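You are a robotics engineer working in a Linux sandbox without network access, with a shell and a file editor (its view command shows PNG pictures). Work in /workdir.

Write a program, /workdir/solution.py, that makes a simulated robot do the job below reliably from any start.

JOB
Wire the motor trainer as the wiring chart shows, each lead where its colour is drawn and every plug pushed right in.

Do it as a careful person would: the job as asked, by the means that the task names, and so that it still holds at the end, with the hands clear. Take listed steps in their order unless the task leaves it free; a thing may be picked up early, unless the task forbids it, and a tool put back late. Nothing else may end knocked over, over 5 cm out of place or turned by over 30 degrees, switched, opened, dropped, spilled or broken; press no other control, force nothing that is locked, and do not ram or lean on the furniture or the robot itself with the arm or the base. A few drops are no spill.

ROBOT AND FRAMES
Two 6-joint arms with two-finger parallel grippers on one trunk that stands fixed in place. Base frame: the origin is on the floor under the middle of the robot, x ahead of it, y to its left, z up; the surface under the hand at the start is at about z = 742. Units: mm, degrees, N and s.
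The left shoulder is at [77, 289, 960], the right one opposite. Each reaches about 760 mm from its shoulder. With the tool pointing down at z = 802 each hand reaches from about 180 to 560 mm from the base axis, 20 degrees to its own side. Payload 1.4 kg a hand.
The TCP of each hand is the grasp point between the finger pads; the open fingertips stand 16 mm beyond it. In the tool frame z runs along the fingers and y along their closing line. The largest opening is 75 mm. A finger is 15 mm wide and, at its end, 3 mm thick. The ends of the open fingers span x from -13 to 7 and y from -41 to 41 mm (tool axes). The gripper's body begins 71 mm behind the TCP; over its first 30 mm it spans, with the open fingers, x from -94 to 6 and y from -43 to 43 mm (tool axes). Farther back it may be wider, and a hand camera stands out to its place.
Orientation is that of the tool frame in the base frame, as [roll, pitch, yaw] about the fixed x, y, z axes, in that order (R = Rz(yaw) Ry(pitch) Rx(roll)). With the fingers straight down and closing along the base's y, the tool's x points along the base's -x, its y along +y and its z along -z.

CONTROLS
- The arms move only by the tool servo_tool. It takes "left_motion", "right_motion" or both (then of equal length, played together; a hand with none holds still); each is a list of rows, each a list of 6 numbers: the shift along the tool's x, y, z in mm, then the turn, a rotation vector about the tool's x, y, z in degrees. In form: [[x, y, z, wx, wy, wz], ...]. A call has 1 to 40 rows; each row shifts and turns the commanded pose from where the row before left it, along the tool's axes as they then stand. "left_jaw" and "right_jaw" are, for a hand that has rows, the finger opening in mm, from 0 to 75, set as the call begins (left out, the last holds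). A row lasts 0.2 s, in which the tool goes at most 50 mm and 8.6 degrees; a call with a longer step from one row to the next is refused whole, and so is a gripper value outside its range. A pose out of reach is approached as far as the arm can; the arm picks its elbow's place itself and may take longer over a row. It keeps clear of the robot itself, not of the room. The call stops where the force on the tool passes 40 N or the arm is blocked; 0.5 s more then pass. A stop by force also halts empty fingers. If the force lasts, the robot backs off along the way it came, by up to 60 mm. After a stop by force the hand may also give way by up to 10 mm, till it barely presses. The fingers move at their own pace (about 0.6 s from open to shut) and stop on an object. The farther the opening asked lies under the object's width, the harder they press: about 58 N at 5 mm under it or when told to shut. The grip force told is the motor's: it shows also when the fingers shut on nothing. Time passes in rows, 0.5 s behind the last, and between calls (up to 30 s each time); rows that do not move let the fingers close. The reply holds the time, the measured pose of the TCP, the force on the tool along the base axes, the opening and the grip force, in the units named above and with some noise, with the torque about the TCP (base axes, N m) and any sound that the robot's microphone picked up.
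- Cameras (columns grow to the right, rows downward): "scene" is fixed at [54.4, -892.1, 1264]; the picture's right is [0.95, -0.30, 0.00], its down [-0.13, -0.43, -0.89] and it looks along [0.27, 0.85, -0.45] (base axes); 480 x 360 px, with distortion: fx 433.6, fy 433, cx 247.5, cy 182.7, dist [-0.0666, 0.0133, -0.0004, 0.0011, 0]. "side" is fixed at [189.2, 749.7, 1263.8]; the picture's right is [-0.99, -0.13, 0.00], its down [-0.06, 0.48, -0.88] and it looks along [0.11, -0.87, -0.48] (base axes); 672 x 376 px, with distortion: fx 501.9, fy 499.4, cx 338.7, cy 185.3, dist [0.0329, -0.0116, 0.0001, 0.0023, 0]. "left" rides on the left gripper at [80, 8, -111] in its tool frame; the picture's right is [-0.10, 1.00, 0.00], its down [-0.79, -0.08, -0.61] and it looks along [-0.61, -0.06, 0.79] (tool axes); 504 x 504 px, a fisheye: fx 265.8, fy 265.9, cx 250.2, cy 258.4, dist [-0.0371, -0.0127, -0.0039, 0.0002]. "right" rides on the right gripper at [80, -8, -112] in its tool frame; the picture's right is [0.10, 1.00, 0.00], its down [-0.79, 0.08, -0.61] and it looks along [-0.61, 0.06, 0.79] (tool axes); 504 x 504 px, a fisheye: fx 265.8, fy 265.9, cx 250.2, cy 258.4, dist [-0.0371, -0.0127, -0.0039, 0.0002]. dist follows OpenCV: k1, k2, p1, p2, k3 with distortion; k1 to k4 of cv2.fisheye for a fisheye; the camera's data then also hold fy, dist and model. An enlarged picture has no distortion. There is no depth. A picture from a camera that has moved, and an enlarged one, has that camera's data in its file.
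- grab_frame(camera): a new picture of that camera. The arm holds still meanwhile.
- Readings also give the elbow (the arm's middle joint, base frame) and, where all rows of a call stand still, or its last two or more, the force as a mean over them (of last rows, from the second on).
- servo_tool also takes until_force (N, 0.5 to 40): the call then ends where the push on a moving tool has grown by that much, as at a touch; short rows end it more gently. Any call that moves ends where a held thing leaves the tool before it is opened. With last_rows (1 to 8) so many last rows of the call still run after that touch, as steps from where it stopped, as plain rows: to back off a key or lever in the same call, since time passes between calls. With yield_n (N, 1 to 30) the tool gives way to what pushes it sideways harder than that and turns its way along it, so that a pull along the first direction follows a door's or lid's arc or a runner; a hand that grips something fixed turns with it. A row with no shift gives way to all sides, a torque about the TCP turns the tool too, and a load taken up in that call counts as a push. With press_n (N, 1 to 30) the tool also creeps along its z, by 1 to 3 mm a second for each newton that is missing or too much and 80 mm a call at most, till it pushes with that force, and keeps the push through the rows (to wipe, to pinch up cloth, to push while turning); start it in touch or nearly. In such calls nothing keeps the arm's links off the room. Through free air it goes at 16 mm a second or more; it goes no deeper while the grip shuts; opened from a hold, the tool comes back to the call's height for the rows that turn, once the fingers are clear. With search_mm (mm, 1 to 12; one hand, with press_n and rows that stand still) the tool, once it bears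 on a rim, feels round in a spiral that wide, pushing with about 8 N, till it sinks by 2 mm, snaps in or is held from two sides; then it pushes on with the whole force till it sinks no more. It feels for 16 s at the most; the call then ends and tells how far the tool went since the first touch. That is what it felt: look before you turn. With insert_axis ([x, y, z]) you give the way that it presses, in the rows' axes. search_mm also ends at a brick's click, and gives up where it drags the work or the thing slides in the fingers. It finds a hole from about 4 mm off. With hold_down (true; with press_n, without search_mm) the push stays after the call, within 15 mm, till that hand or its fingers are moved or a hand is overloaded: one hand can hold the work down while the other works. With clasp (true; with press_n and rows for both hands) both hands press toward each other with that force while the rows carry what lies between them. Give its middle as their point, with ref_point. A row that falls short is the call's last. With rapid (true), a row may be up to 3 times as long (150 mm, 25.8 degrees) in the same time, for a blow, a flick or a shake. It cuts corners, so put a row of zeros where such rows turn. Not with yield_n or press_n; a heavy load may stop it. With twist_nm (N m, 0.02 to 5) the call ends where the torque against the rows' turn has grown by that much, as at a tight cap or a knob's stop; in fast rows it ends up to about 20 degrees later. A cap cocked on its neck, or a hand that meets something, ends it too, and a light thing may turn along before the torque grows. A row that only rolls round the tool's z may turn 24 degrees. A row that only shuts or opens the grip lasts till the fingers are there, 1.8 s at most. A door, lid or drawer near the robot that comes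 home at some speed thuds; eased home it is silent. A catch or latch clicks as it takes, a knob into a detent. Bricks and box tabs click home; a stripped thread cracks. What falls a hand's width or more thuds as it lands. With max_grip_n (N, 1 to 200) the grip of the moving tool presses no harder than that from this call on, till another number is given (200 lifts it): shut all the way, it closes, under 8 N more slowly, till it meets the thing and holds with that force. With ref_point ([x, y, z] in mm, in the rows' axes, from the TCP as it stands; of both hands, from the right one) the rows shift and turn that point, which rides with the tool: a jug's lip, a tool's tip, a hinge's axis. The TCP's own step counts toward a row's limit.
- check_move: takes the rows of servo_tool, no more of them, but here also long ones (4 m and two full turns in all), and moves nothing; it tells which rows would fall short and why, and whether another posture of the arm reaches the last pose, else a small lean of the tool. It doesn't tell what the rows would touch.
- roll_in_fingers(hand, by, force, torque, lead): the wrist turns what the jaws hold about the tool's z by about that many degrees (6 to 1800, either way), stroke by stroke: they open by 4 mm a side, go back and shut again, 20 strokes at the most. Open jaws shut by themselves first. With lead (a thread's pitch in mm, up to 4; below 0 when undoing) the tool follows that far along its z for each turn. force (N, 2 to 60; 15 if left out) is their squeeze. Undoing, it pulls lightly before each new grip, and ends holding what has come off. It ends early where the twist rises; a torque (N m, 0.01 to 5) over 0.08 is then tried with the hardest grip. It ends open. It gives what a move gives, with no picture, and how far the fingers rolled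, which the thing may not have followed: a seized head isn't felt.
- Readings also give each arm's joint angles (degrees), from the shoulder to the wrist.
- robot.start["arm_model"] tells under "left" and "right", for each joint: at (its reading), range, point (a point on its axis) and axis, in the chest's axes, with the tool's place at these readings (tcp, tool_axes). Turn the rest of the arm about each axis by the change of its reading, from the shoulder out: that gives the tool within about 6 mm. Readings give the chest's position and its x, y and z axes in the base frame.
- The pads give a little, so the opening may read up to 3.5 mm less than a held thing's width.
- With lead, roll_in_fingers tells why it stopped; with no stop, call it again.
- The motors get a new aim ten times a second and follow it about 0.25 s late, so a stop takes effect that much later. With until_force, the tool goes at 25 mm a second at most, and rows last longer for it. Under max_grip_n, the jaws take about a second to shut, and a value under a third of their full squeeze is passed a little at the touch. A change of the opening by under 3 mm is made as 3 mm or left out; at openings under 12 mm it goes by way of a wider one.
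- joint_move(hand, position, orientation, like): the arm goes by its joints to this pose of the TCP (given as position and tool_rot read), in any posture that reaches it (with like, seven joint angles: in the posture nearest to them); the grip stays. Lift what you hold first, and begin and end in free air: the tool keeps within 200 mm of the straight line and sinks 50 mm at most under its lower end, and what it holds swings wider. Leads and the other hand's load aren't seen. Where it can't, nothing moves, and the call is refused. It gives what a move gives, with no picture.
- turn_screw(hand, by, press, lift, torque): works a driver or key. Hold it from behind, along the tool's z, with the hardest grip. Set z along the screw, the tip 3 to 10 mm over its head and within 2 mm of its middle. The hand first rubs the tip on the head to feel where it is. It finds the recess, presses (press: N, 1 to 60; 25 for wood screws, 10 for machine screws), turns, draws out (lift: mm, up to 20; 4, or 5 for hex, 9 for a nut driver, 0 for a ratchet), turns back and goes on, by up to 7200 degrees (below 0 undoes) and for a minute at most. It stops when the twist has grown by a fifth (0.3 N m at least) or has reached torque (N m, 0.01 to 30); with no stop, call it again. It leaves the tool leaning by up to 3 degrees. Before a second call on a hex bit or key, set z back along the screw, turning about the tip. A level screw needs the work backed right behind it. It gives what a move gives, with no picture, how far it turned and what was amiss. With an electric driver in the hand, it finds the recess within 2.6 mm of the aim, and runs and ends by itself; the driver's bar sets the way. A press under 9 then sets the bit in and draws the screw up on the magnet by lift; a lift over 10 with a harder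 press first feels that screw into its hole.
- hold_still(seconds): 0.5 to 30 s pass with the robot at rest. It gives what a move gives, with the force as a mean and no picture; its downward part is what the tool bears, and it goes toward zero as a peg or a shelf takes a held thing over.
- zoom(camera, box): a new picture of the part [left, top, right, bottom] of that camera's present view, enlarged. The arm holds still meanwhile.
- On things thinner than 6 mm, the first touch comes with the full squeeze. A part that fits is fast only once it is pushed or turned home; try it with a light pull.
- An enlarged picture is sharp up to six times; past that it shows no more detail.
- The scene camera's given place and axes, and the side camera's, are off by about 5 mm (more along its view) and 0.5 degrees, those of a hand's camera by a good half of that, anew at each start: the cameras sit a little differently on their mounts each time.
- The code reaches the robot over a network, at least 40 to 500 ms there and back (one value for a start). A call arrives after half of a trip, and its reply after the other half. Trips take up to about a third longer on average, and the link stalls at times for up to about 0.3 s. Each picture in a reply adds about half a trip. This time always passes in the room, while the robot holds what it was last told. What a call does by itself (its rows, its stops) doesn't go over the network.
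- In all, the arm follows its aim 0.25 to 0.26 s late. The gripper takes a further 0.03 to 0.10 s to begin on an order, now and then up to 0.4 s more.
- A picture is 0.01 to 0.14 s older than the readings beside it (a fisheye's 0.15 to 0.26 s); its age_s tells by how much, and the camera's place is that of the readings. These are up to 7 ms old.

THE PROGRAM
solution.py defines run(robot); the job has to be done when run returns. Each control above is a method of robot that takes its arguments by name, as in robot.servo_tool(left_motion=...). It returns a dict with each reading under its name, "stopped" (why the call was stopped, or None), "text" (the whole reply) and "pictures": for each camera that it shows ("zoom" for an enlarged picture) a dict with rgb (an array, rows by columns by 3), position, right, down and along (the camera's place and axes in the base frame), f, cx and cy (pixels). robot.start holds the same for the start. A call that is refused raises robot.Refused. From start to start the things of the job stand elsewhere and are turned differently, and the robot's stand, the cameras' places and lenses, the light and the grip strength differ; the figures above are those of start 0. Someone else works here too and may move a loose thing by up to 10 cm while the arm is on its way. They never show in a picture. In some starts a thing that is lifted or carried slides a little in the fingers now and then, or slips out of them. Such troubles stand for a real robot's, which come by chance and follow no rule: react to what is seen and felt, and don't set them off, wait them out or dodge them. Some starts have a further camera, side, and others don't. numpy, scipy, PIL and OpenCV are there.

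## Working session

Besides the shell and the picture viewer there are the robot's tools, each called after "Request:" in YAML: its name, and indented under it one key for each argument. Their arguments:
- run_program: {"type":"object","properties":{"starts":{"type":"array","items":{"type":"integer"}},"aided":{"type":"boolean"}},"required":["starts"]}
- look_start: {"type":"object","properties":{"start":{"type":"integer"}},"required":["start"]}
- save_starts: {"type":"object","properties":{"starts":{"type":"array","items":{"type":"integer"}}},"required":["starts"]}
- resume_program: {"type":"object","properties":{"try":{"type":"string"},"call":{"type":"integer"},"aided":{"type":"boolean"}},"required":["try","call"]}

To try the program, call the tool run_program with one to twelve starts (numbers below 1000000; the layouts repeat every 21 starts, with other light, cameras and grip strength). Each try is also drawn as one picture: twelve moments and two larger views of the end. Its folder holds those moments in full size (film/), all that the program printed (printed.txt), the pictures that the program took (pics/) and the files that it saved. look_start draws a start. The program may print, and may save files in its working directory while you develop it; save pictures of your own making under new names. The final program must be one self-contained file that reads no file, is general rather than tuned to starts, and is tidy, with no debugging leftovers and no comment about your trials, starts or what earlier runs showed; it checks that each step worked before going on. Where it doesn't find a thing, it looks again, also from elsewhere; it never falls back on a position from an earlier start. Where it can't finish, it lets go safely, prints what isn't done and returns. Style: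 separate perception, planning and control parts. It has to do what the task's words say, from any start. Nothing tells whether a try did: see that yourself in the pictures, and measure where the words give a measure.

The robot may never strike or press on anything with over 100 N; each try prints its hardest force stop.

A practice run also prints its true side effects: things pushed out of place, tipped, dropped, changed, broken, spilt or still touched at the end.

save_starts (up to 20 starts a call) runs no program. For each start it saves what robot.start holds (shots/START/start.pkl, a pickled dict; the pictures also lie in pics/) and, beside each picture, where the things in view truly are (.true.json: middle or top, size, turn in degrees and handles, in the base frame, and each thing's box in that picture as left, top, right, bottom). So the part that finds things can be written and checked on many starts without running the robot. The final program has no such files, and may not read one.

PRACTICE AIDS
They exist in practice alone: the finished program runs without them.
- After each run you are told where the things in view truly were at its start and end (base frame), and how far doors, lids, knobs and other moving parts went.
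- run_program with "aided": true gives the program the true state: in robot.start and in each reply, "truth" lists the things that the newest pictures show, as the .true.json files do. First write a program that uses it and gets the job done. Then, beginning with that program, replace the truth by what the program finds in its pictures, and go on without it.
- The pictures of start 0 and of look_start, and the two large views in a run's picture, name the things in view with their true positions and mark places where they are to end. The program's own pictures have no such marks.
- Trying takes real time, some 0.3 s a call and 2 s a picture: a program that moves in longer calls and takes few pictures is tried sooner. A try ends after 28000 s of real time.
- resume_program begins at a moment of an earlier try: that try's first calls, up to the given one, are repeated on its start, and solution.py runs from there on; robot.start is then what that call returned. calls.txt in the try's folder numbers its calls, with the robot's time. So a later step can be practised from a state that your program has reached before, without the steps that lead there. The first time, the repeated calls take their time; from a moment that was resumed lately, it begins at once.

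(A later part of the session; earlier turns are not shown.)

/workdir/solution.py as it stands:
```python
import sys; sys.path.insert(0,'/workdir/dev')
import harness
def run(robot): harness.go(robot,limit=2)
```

```bash
cd /workdir; for r in 005 006 007 008 009; do echo "== $r"; cat runs/${r}_start0/solution.py | head -60; ls runs/${r}_start0; done; ls dev
```

```text
== 005
import sys; sys.path.insert(0,'/workdir/dev')
from kin import *
def run(robot):
    log=[]; r=robot.start
    cmd={h:tcp(r,h) for h in SIDE}
    def go(h,T,**k):
        r=robot.servo_tool(**{h+'_motion':rows(cmd[h],T)},**k); cmd[h]=T; return r
    def z(c,P,w,tag):
        uv=Pic(robot.start['pictures'][c]).proj(P); log.append((tag,tcp(r,'left'),robot.zoom(camera=c,box=[int(uv[0]-w),int(uv[1]-w*.6),int(uv[0]+w),int(uv[1]+w*.6)])['pictures']['zoom']))
    go('right',tool([250,-470,1000],0))
    for az,jaw in ((8,12),(-75,12),(-75,75)):
        r=go('left',tool([330,300,900],az),left_jaw=jaw); z('side',[340,300,990],250,az)
    r=go('left',tool([250,470,1000],0))
    z('side',[480,-50,900],170,'a');z('scene',[480,-50,900],130,'b')
    for c in ('side','scene'): log.append((c,0,robot.grab_frame(camera=c)['pictures'][c]))
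    pickle.dump(log,open('log.pkl','wb'))
calls.txt
film
film.png
log.pkl
pics
printed.txt
solution.py
== 006
import sys; sys.path.insert(0,'/workdir/dev')
from ctl import *
def run(robot):
    b=Bot(robot); w=b.w; h='left'
    b.fix('left',True); b.fix('right',True)
    b.go('right',tool([330,-300,960],60)); b.fix('right')
    for T in (tool([350,60,900],-60,20),tool([380,100,880],-10,10),tool([300,150,860],-100,30)):
        b.go(h,T); b.fix(h)
    def plug(name,near):
        b.grab('side'); t=min([t for t in b.truth if t['name']==name],key=lambda t:np.linalg.norm(np.array(t['centre'])-near)); return t
    def snap(tag):
        P=b.at(h)[:3,3]; t=plug('red plug',P); b.log(tag,b.at(h)[:3,3],'F',b.r[h+'_force'],b.r[h+'_finger_gap'],b.r[h+'_finger_force'],t['centre'],t['yaw'],t.get('tilt'))
        b.ims.append(b.zoom('side',Pic(robot.start['pictures']['side']).proj(P),60,34).rgb[:,84:588]); b.ims.append(b.zoom(h,[250,225],55).rgb)
    off=w.W()[:3,3]-[394,-75,792]; b.log(off)
    az=-106; d=Rz(az)[:,0]; G=np.array([290,151,748.])+off-6*d
    T=tool([0,0,0],az,35); T[:3,3]=G-T[:3,:3]@[1,0,12.5]
    up=lambda T,z:pose(T[:3,:3],T[:3,3]+[0,0,z])
    b.go(h,up(T,20),left_jaw=30,fix=2); b.fix(h); snap('above')
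    b.go(h,up(T,-1),mm=5); snap('down')
    b.jaw(h,0,8,max_grip_n=10); snap('shut')
    b.go(h,up(T,60),mm=15); snap('lift')
    W=w.W(); n=W[:3,0]; az=np.degrees(np.arctan2(n[1],n[0])); tip=app(W,[-145,-20,-18])
    def at(theta,tau,back=0):
        T=tool([0,0,0],az,tau); P=tip-n*(33*np.sin(np.radians(theta))+2+back)+[0,0,33*np.cos(np.radians(theta))]; T[:3,3]=P-T[:3,:3]@[1,0,12.5]; return T
    b.go(h,up(at(50,-5,15),20)); b.go(h,at(50,-5,8),fix=1); b.fix(h); snap('wall')
    for th,tau in ((50,-5),(35,0),(20,8),(10,18),(0,28)):
        b.go(h,at(th,tau),mm=3,deg=3); snap('piv%d'%th)
    b.jaw(h,0,4,max_grip_n=200); b.go(h,at(0,28,15)); snap('done'); b.fix(h)
    mont(b.ims[::2],'a.png',4); mont(b.ims[1::2],'b.png',4); pickle.dump((w,b.cmd),open('w.pkl','wb'))
a.png
b.png
calls.txt
film
film.png
log.txt
pics
printed.txt
solution.py
w.pkl
== 007
import sys; sys.path.insert(0,'/workdir/dev')
from ctl import *
def run(robot):
    b=Bot(robot); w=b.w; h='left'
    b.fix('left',True); b.fix('right',True)
    b.go('right',tool([330,-300,960],60)); b.fix('right')
    for T in (tool([350,60,900],-60,20),tool([380,100,880],-10,10),tool([300,150,860],-100,30)):
        b.go(h,T); b.fix(h)
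    def plug(name,near):
        b.grab('side'); t=min([t for t in b.truth if t['name']==name],key=lambda t:np.linalg.norm(np.array(t['centre'])-near)); return t
    def snap(tag):
        P=b.at(h)[:3,3]; t=plug('red plug',P); b.log(tag,b.at(h)[:3,3],'F',b.r[h+'_force'],b.r[h+'_finger_gap'],b.r[h+'_finger_force'],t['centre'],t['yaw'],t.get('tilt'))
        b.ims.append(b.zoom('side',Pic(robot.start['pictures']['side']).proj(P),60,34).rgb[:,84:588]); b.ims.append(b.zoom(h,[250,225],55).rgb)
    off=w.W()[:3,3]-[394,-75,792]; b.log(off)
    az=-106; d=Rz(az)[:,0]; G=np.array([290,151,748.])+off-6*d
    T=tool([0,0,0],az,35); T[:3,3]=G-T[:3,:3]@[1,0,12.5]
    up=lambda T,z:pose(T[:3,:3],T[:3,3]+[0,0,z])
    b.go(h,up(T,20),left_jaw=30,fix=2); b.fix(h); snap('above')
    b.go(h,up(T,-1),mm=5); snap('down')
    b.jaw(h,0,8,max_grip_n=10); snap('shut')
    b.go(h,up(T,60),mm=15); snap('lift')
    W=w.W(); n=W[:3,0]; az=np.degrees(np.arctan2(n[1],n[0])); tip=app(W,[-145,-20,-18])
    def at(theta,tau,back=0):
        T=tool([0,0,0],az,tau); P=tip-n*(33*np.sin(np.radians(theta))+2+back)+[0,0,33*np.cos(np.radians(theta))]; T[:3,3]=P-T[:3,:3]@[1,0,12.5]; return T
    b.go(h,up(at(50,-5,15),20)); b.go(h,at(50,-5,8),fix=1); b.fix(h); snap('wall')
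    for th,tau in ((50,-5),(35,0),(20,8),(10,18),(0,28)):
        b.go(h,at(th,tau),mm=3,deg=3); b.log(at(th,tau)[:3,3],b.cmd[h][:3,3],tcp(b.r,h)[:3,3],twist(inv(b.cmd[h])@tcp(b.r,h)),joints(b.r,h),ik(h,b.cmd[h]),[(k,v) for k,v in b.r.items() if not k.startswith(('left_','right_','chest','text','truth'))])
    b.jaw(h,0,4,max_grip_n=200); b.go(h,at(0,28,15)); snap('done'); b.fix(h)
    mont(b.ims[::2],'a.png',4); mont(b.ims[1::2],'b.png',4); pickle.dump((w,b.cmd),open('w.pkl','wb'))
a.png
b.png
calls.txt
film
film.png
log.txt
pics
printed.txt
solution.py
w.pkl
== 008
import sys; sys.path.insert(0,'/workdir/dev')
from ctl import *
def run(robot):
    b=Bot(robot); w=b.w; h='left'
    b.fix('left',True); b.fix('right',True)
    b.go('right',tool([330,-300,960],60)); b.fix('right')
    for T in (tool([350,60,900],-60,20),tool([380,100,880],-10,10),tool([300,150,860],-100,30)):
        b.go(h,T); b.fix(h)
    def plug(name,near):
        b.grab('side'); t=min([t for t in b.truth if t['name']==name],key=lambda t:np.linalg.norm(np.array(t['centre'])-near)); return t
    def snap(tag):
        P=b.at(h)[:3,3]; t=plug('red plug',P); b.log(tag,b.at(h)[:3,3],'F',b.r[h+'_force'],b.r[h+'_finger_gap'],b.r[h+'_finger_force'],t['centre'],t['yaw'],t.get('tilt'))
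        b.ims.append(b.zoom('side',Pic(robot.start['pictures']['side']).proj(P),60,34).rgb[:,84:588]); b.ims.append(b.zoom(h,[250,225],55).rgb)
    off=w.W()[:3,3]-[394,-75,792]; b.log(off)
    az=-106; d=Rz(az)[:,0]; G=np.array([290,151,748.])+off-6*d
    T=tool([0,0,0],az,35); T[:3,3]=G-T[:3,:3]@[1,0,12.5]
    up=lambda T,z:pose(T[:3,:3],T[:3,3]+[0,0,z])
    b.go(h,up(T,20),left_jaw=30,fix=2); b.fix(h); snap('above')
    b.go(h,up(T,-1),mm=5); snap('down')
    b.jaw(h,0,8,max_grip_n=10); snap('shut')
    b.go(h,up(T,60),mm=15); snap('lift')
    W=w.W(); n=W[:3,0]; az=np.degrees(np.arctan2(n[1],n[0])); tip=app(W,[-145,-20,-18])
    def at(theta,tau,back=0):
        T=tool([0,0,0],az,tau); P=tip-n*(33*np.sin(np.radians(theta))+2+back)+[0,0,33*np.cos(np.radians(theta))]; T[:3,3]=P-T[:3,:3]@[1,0,12.5]; return T
    b.go(h,up(at(45,-10,15),20)); b.go(h,at(45,-10,8),fix=1); b.fix(h); snap('wall')
    b.jaw(h,0,4,max_grip_n=3); snap('light')
    for th,tau in ((45,-10),(30,-10),(15,-10),(0,-10),(0,0),(0,10),(0,20),(0,28),(-8,28)):
        b.go(h,at(th,tau),mm=3,deg=3); snap('piv%d %d'%(th,tau)); b.log('    ',twist(inv(b.cmd[h])@tcp(b.r,h)))
    b.jaw(h,0,4,max_grip_n=200); b.go(h,at(0,28,15)); snap('done'); b.fix(h)
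    mont(b.ims[8::2],'a.png',4,.7); mont(b.ims[1::2],'b.png',4,.7); pickle.dump((w,b.cmd),open('w.pkl','wb'))
a.png
b.png
calls.txt
film
film.png
log.txt
pics
printed.txt
solution.py
w.pkl
== 009
import sys; sys.path.insert(0,'/workdir/dev')
from ctl import *
def run(robot):
    w,cmd=pickle.load(open('/workdir/runs/008_start0/w.pkl','rb'))
    class S: start={'left_position':[0,0,0],'right_position':[0,0,0],'left_tool_rot':[0,0,0],'right_tool_rot':[0,0,0]}
    b=Bot(S,w); b.rb=robot; b.cmd=cmd; h='left'; b.jaw(h,0,1)
    up=lambda T,z:pose(T[:3,:3],T[:3,3]+[0,0,z])
    b.go(h,up(b.at(h),50)); out=[]
    for xy,z in (([-100,60],15),([-119,34],10),([-119,-58],10)):
        T=tool([0,0,0],-45,12); tip=np.array([1,0,12.5])+38*np.array([np.sin(.21),0,np.cos(.21)]); T[:3,3]=app(w.W(),[*xy,z])-T[:3,:3]@tip
        b.go(h,T,fix=1); p,C=b.fix(h); z=b.zoom(h,[250,200],48); out.append((p,C,z)); b.ims.append(z.rgb)
    b.ims.append(p.rgb)
    mont(b.ims,'a.png',4); pickle.dump((w,b.cmd,out),open('w.pkl','wb'))
a.png
calls.txt
film
film.png
log.txt
pics
printed.txt
solution.py
w.pkl
__pycache__
base.py
ctl.py
final.py
harness.py
ins.py
kin.py
panel.py
plug.py
prog.py
t1.py
t2.py
t3.py
t4.py
t5.py
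t6.py
t7.py
t8.py
t9.py
u.py
```

```bash
cd /workdir; cat runs/008_start0/log.txt | cut -c1-170; cat runs/011_start0/log.txt | cut -c1-200 | head -50; python3 mont.py v/a.png 1 1 runs/008_start0/a.png runs/008_start0/b.png 2>&1 | tail -1; cat mont.py
```

```text
fix left 480 0.15 [ 38.87 -97.02   0.09   2.12  -0.7   -7.76] [387.91 -75.78   7.69]
fix right 568 0.16 [-3.85 -2.98  2.56  1.89  2.47 -0.68] [395.11 -71.72   8.79]
fix right 254 0.16 [-1.48  0.9  -2.55  0.28  0.91  0.18] [388.78 -74.9    7.82]
fix left 178 0.21 [ 5.24 -0.03 -3.75 -0.62  0.1  -0.49] [386.1  -71.82   8.29]
fix left 519 0.09 [-1.   -1.08  1.33  0.49  0.14  0.06] [386.22 -66.77   8.01]
fix left 245 0.19 [ 0.92 -3.97 -0.31  1.33 -0.93 -0.49] [385.62 -66.79   8.42]
[-8.38  8.21  0.  ]
nofix left 50 0.18932725426983782
above [284.79 172.22 778.11] F [1.0, -1.2, 0.8] 29.4 0.2 [290.0, 151.0, 748.0] 164.0 90
down [285.01 171.47 763.48] F [-0.7, 1.9, 6.6] 29.4 0.1 [290.0, 151.0, 748.0] 164.0 90
shut [287.58 170.51 763.63] F [0.2, 1.7, 6.2] 11.8 8.5 [289.0, 151.0, 748.0] 164.0 90
lift [282.53 171.06 816.63] F [-0.1, 0.2, -0.9] 11.8 8.0 [287.0, 151.0, 803.0] -14.0 90
fix left 169 0.24 [-1.96 -1.17 -1.92 -0.85  0.19 -0.48] [386.14 -66.12   8.13]
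wall [341.23 106.61 808.59] F [-1.3, 1.0, 0.6] 11.8 7.7 [350.0, 94.0, 787.0] -83.0 44
light [342.33 105.17 808.06] F [-0.4, -0.7, -0.4] 11.8 6.7 [351.0, 93.0, 786.0] -84.0 45
piv45 -10 [340.57  98.55 809.68] F [-0.9, 1.7, 0.5] 11.8 6.0 [350.0, 87.0, 787.0] -84.0 44
     [ 3.03 -0.31  0.26  0.36  0.17 -0.08]
piv30 -10 [340.28  94.55 814.91] F [-1.9, 3.1, -0.2] 11.8 6.5 [349.0, 84.0, 792.0] -87.0 37
     [ 5.95 -1.23  0.75  0.39  0.79 -0.17]
piv15 -10 [341.43  88.45 819.12] F [-2.2, 3.4, -0.3] 11.8 6.2 [350.0, 81.0, 795.0] -92.0 27
     [ 7.88 -0.98  0.15  0.5   1.32 -0.16]
piv0 -10 [342.55  80.49 821.01] F [-1.0, 2.9, -0.8] 11.8 6.4 [351.0, 76.0, 796.0] -94.0 15
     [ 8.52 -1.05 -0.51  0.5   1.65 -0.06]
piv0 0 [341.11  82.06 818.25] F [1.7, 0.4, 0.3] 11.8 6.2 [349.0, 76.0, 792.0] -96.0 15
     [ 8.02 -2.53  1.24  0.39  2.64 -0.18]
piv0 10 [340.29  84.33 817.47] F [1.3, 0.4, 0.2] 11.8 6.5 [348.0, 76.0, 791.0] -96.0 15
     [ 8.38 -3.01  0.57  0.45  2.59 -0.46]
piv0 20 [339.5   86.28 815.68] F [1.5, -1.0, 0.3] 11.8 6.3 [348.0, 76.0, 789.0] -95.0 15
     [ 8.66 -3.54  0.47  0.35  2.5  -0.94]
piv0 28 [338.96  87.68 814.32] F [1.1, -0.5, -0.3] 11.8 6.9 [348.0, 76.0, 788.0] -95.0 15
     [ 8.78 -3.88  0.07  0.31  2.75 -0.92]
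piv-8 28 [338.19  86.39 814.06] F [-1.2, 1.8, -0.4] 11.8 6.5 [349.0, 75.0, 788.0] -95.0 14
     [11.85 -4.75 -1.78  0.42  2.47 -0.93]
done [337.92  96.99 816.27] F [2.1, -1.1, -0.9] 10.9 57.9 [348.0, 83.0, 790.0] -96.0 16
fix left 178 0.15 [ 0.51 -0.65 -0.26  0.88 -0.2   0.09] [387.54 -65.7    7.96]
al tip [-0.85 -5.19  8.74] lean [2.93 1.54] x [11.22 -4.29 50.1   8.49  0.68] F [0.95, -0.87, -0.56] defl [ 1.3   0.38  1.88  0.38  0.38 -0.13] [(825.0, 1)]
al tip [ 2.13 -0.38  5.92] lean [0.55 0.75] x [11.25 -4.27 50.02  8.46  0.65] F [-1.72, 2.24, -0.77] defl [ 0.37 -1.58 -0.05  0.16 -0.49 -0.1 ] [(822.0, 2)]
al tip [ 1.64 -1.09  3.74] lean [-0.31  0.04] x [11.27 -4.25 50.05  8.6   0.6 ] F [-2.26, 1.34, -0.12] defl [ 0.12 -1.89  0.05 -0.02 -0.38 -0.19] [(820.0, 2)]
al tip [ 0.99 -0.28  3.74] lean [-0.26  0.07] x [11.28 -4.24 50.    8.57  0.6 ] F [-0.07, -0.4, -0.16] defl [-0.25 -2.18 -0.44 -0.04 -0.38 -0.28] [(820.0, 2)]
a tip [ 1.03 -0.24  3.67] lean [-0.29  0.09] x [11.24 -4.24 50.09  8.56  0.57] F [-0.07, -0.4, -0.16] defl [-0.25 -2.18 -0.44 -0.04 -0.38 -0.28] [(820.0, 2)]
0 3 tip [ 0.53  0.44 -1.77] lean [2.77 1.95] x [ 9.68 -4.48 50.86  4.88  1.13] F [-1.56, 1.14, 1.93] defl [-3.3  -0.29 -4.67 -0.   -0.89  0.09] [(815.0, 3)]
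     tau [-0.16  0.45 -0.23 -0.47  0.05  0.02] dq [-0.04  0.74  0.15  0.   -0.03  0.03] K [   223.     35.    -88. -39030.    -99.     29.]
    [('stopped', None)]
-5 5 tip [ 1.94  1.29 -4.2 ] lean [5.86 3.81] x [ 8.15 -4.66 51.58  1.24  1.52] F [-0.44, 0.42, 5.27] defl [ -6.6   -0.71 -10.84  -0.05  -1.45   0.08] [(813.0, 3)]
     tau [-0.02  1.78  0.98 -0.16  0.    0.01] dq [-0.11  1.4   0.79 -0.75 -0.1  -0.04] K [ 12.  73.  71.  12.  -1. -12.]
    [('stopped', None)]
-10 8 tip [-3.32 -1.82 -6.76] lean [-6.36 -3.38] x [13.77 -3.94 49.29 15.39 -0.15] F [-1.53, 0.89, 8.82] defl [-10.81  -0.6  -17.18   0.01  -2.43  -0.03] [(809.0, 3)]
     tau [-0.21  2.91  1.4  -0.42  0.12 -0.01] dq [-0.04  2.3   1.15 -1.02 -0.05 -0.1 ] K [ 335.   73.   70.   23. -124.    4.]
    [('stopped', None)]
-14 12 tip [-2.51 -1.27 -8.17] lean [-4.35 -2.17] x [12.7  -4.06 49.8  12.87  0.11] F [-1.81, 1.99, 13.2] defl [-16.64  -1.71 -26.81   0.15  -3.52   0.14] [(808.0, 3)]
     tau [ 0.01  4.37  2.06 -0.63  0.05  0.  ] dq [-0.14  3.39  2.08 -1.95  0.04 -0.03] K [-4. 74. 57. 19. 66. -5.]
    [('stopped', None)]
-16 16 tip [ -2.04  -0.93 -12.88] lean [-1.74 -0.75] x [11.34 -4.28 49.64  9.76  0.57] F [-1.44, 1.47, 15.67] defl [-21.29  -1.72 -31.42   0.14  -4.63   0.02] [(803.0, 2)]
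     tau [-0.    5.34  2.83 -0.45  0.03 -0.01] dq [-0.12  4.07  2.36 -1.8   0.01 -0.15] K [  2.  75.  69.  14. 253.   6.]
    [('stopped', None), ('heard', 'snap')]
-16 20 tip [ -2.36  -1.2  -12.77] lean [-2.48 -1.27] x [11.72 -4.28 49.47 10.77  0.57] F [-0.46, 0.57, 20.03] defl [-26.55  -2.35 -38.77   0.25  -5.93   0.09] [(803.0, 2)]
     tau [ 0.05  6.99  4.23 -0.18  0.05 -0.04] dq [-0.17  5.07  2.82 -1.95  0.09 -0.12] K [-18.  79.  86.   5.  32.  19.]
    [('stopped', None)]
-16 25 tip [ -2.76  -1.42 -12.49] lean [-3.18 -1.57] x [12.08 -4.2  49.15 11.53  0.41] F [-1.29, 1.71, 23.96] defl [-33.03  -3.07 -47.67   0.4   -7.56   0.16] [(803.0, 1)]
     tau [ 0.06  8.28  4.67 -0.44  0.02  0.03] dq [-0.21  6.25  3.4  -2.07  0.19 -0.11] K [-15.  76.  79.  12.   6. -16.]
    [('stopped', None)]
-16 30 tip [  1.75   0.67 -24.2 ] lean [-3.36  0.81] x [11.25 -4.31 49.41  9.47  0.66] F [-2.0, 1.38, 27.48] defl [-37.41  -2.33 -54.54   0.51  -8.6   -0.08] [(803.0, 1)]
     tau [-0.23  9.38  5.22 -0.61  0.14  0.01] dq [-0.04  7.08  3.97 -2.44  0.3  -0.18] K [333.  76.  75.  14.  27.  -3.]
    [('stopped', None)]
-16 35 tip [ -4.33  -0.54 -21.72] lean [-2.15 -1.29] x [10.99 -4.32 49.36  8.7   0.71] F [-1.78, 1.79, 31.25] defl [-41.99  -2.97 -61.7    0.65  -9.73  -0.02] [(803.0, 1)]
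     tau [-0.02 10.68  5.94 -0.67  0.09 -0.02] dq [-0.09  7.95  4.55 -2.76  0.41 -0.16] K [17. 77. 75. 14. 13.  6.]
    [('stopped', None)]
-16 0 tip [ -2.07  -1.08 -12.9 ] lean [-1.51 -0.69] x [11.22 -4.32 49.49  9.72  0.67] F [-1.48, 1.98, 0.41] defl [ 2.11 -0.71 -2.74 -0.28  0.2   0.09] [(803.0, 1)]
     tau [ 0.09 -0.11 -0.73 -0.54 -0.03  0.03] dq [-0.24  0.56 -0.29 -0.48 -0.32 -0.14] K [-21. -11. 146.  65.   6. -14.]
    [('stopped', None)]
-16 -4 tip [ -2.59  -1.36 -12.75] lean [-2.8  -1.37] x [11.78 -4.2  49.28 11.15  0.4 ] F [-1.07, 1.19, -3.06] defl [ 7.91  0.32  4.11 -0.3   1.51  0.01] [(803.0, 1)]
     tau [-0.   -1.3  -1.28 -0.41 -0.03  0.03] dq [-0.11 -0.46 -0.7  -0.36 -0.29 -0.08] K [  2. 163. 105.  64.   7. -22.]
    [('stopped', None)]
-16 0 tip [ -2.14  -1.09 -12.76] lean [-1.58 -0.59] x [11.27 -4.23 49.31  9.65  0.5 ] F [-1.42, 1.41, 0.97] defl [ 1.73  0.06 -2.78 -0.2   0.3  -0.01] [(803.0, 1)]
     tau [ 0.01  0.13 -0.45 -0.44 -0.01 -0.03] dq [-0.07  0.42 -0.05 -0.68 -0.21 -0.07] K [ -6.  18. 551.  38.   3.  21.]
    [('stopped', None)]
open tip [ -0.19   0.31 -11.91] lean [5.46 4.25] x [10.76 -3.9  48.42  1.51  0.83] F [-0.4, 0.5, 0.84] defl [ 0.35 -0.37 -2.5  -0.1  -0.1   0.  ] [(803.0, 1)]
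import sys, numpy as np
from PIL import Image
def mont(files, out, cols, scale=1.0):
    ims=[Image.open(f).convert('RGB') if isinstance(f,str) else Image.fromarray(f) for f in files]
    ims=[i.resize((int(i.width*scale),int(i.height*scale)),Image.LANCZOS) for i in ims]
    w=max(i.width for i in ims);h=max(i.height for i in ims)
    rows=(len(ims)+cols-1)//cols
    M=Image.new('RGB',(w*cols,h*rows))
    for k,i in enumerate(ims): M.paste(i,((k%cols)*w,(k//cols)*h))
    M.save(out)
if __name__=='__main__':
    mont(sys.argv[4:],sys.argv[1],int(sys.argv[2]),float(sys.argv[3]))
```

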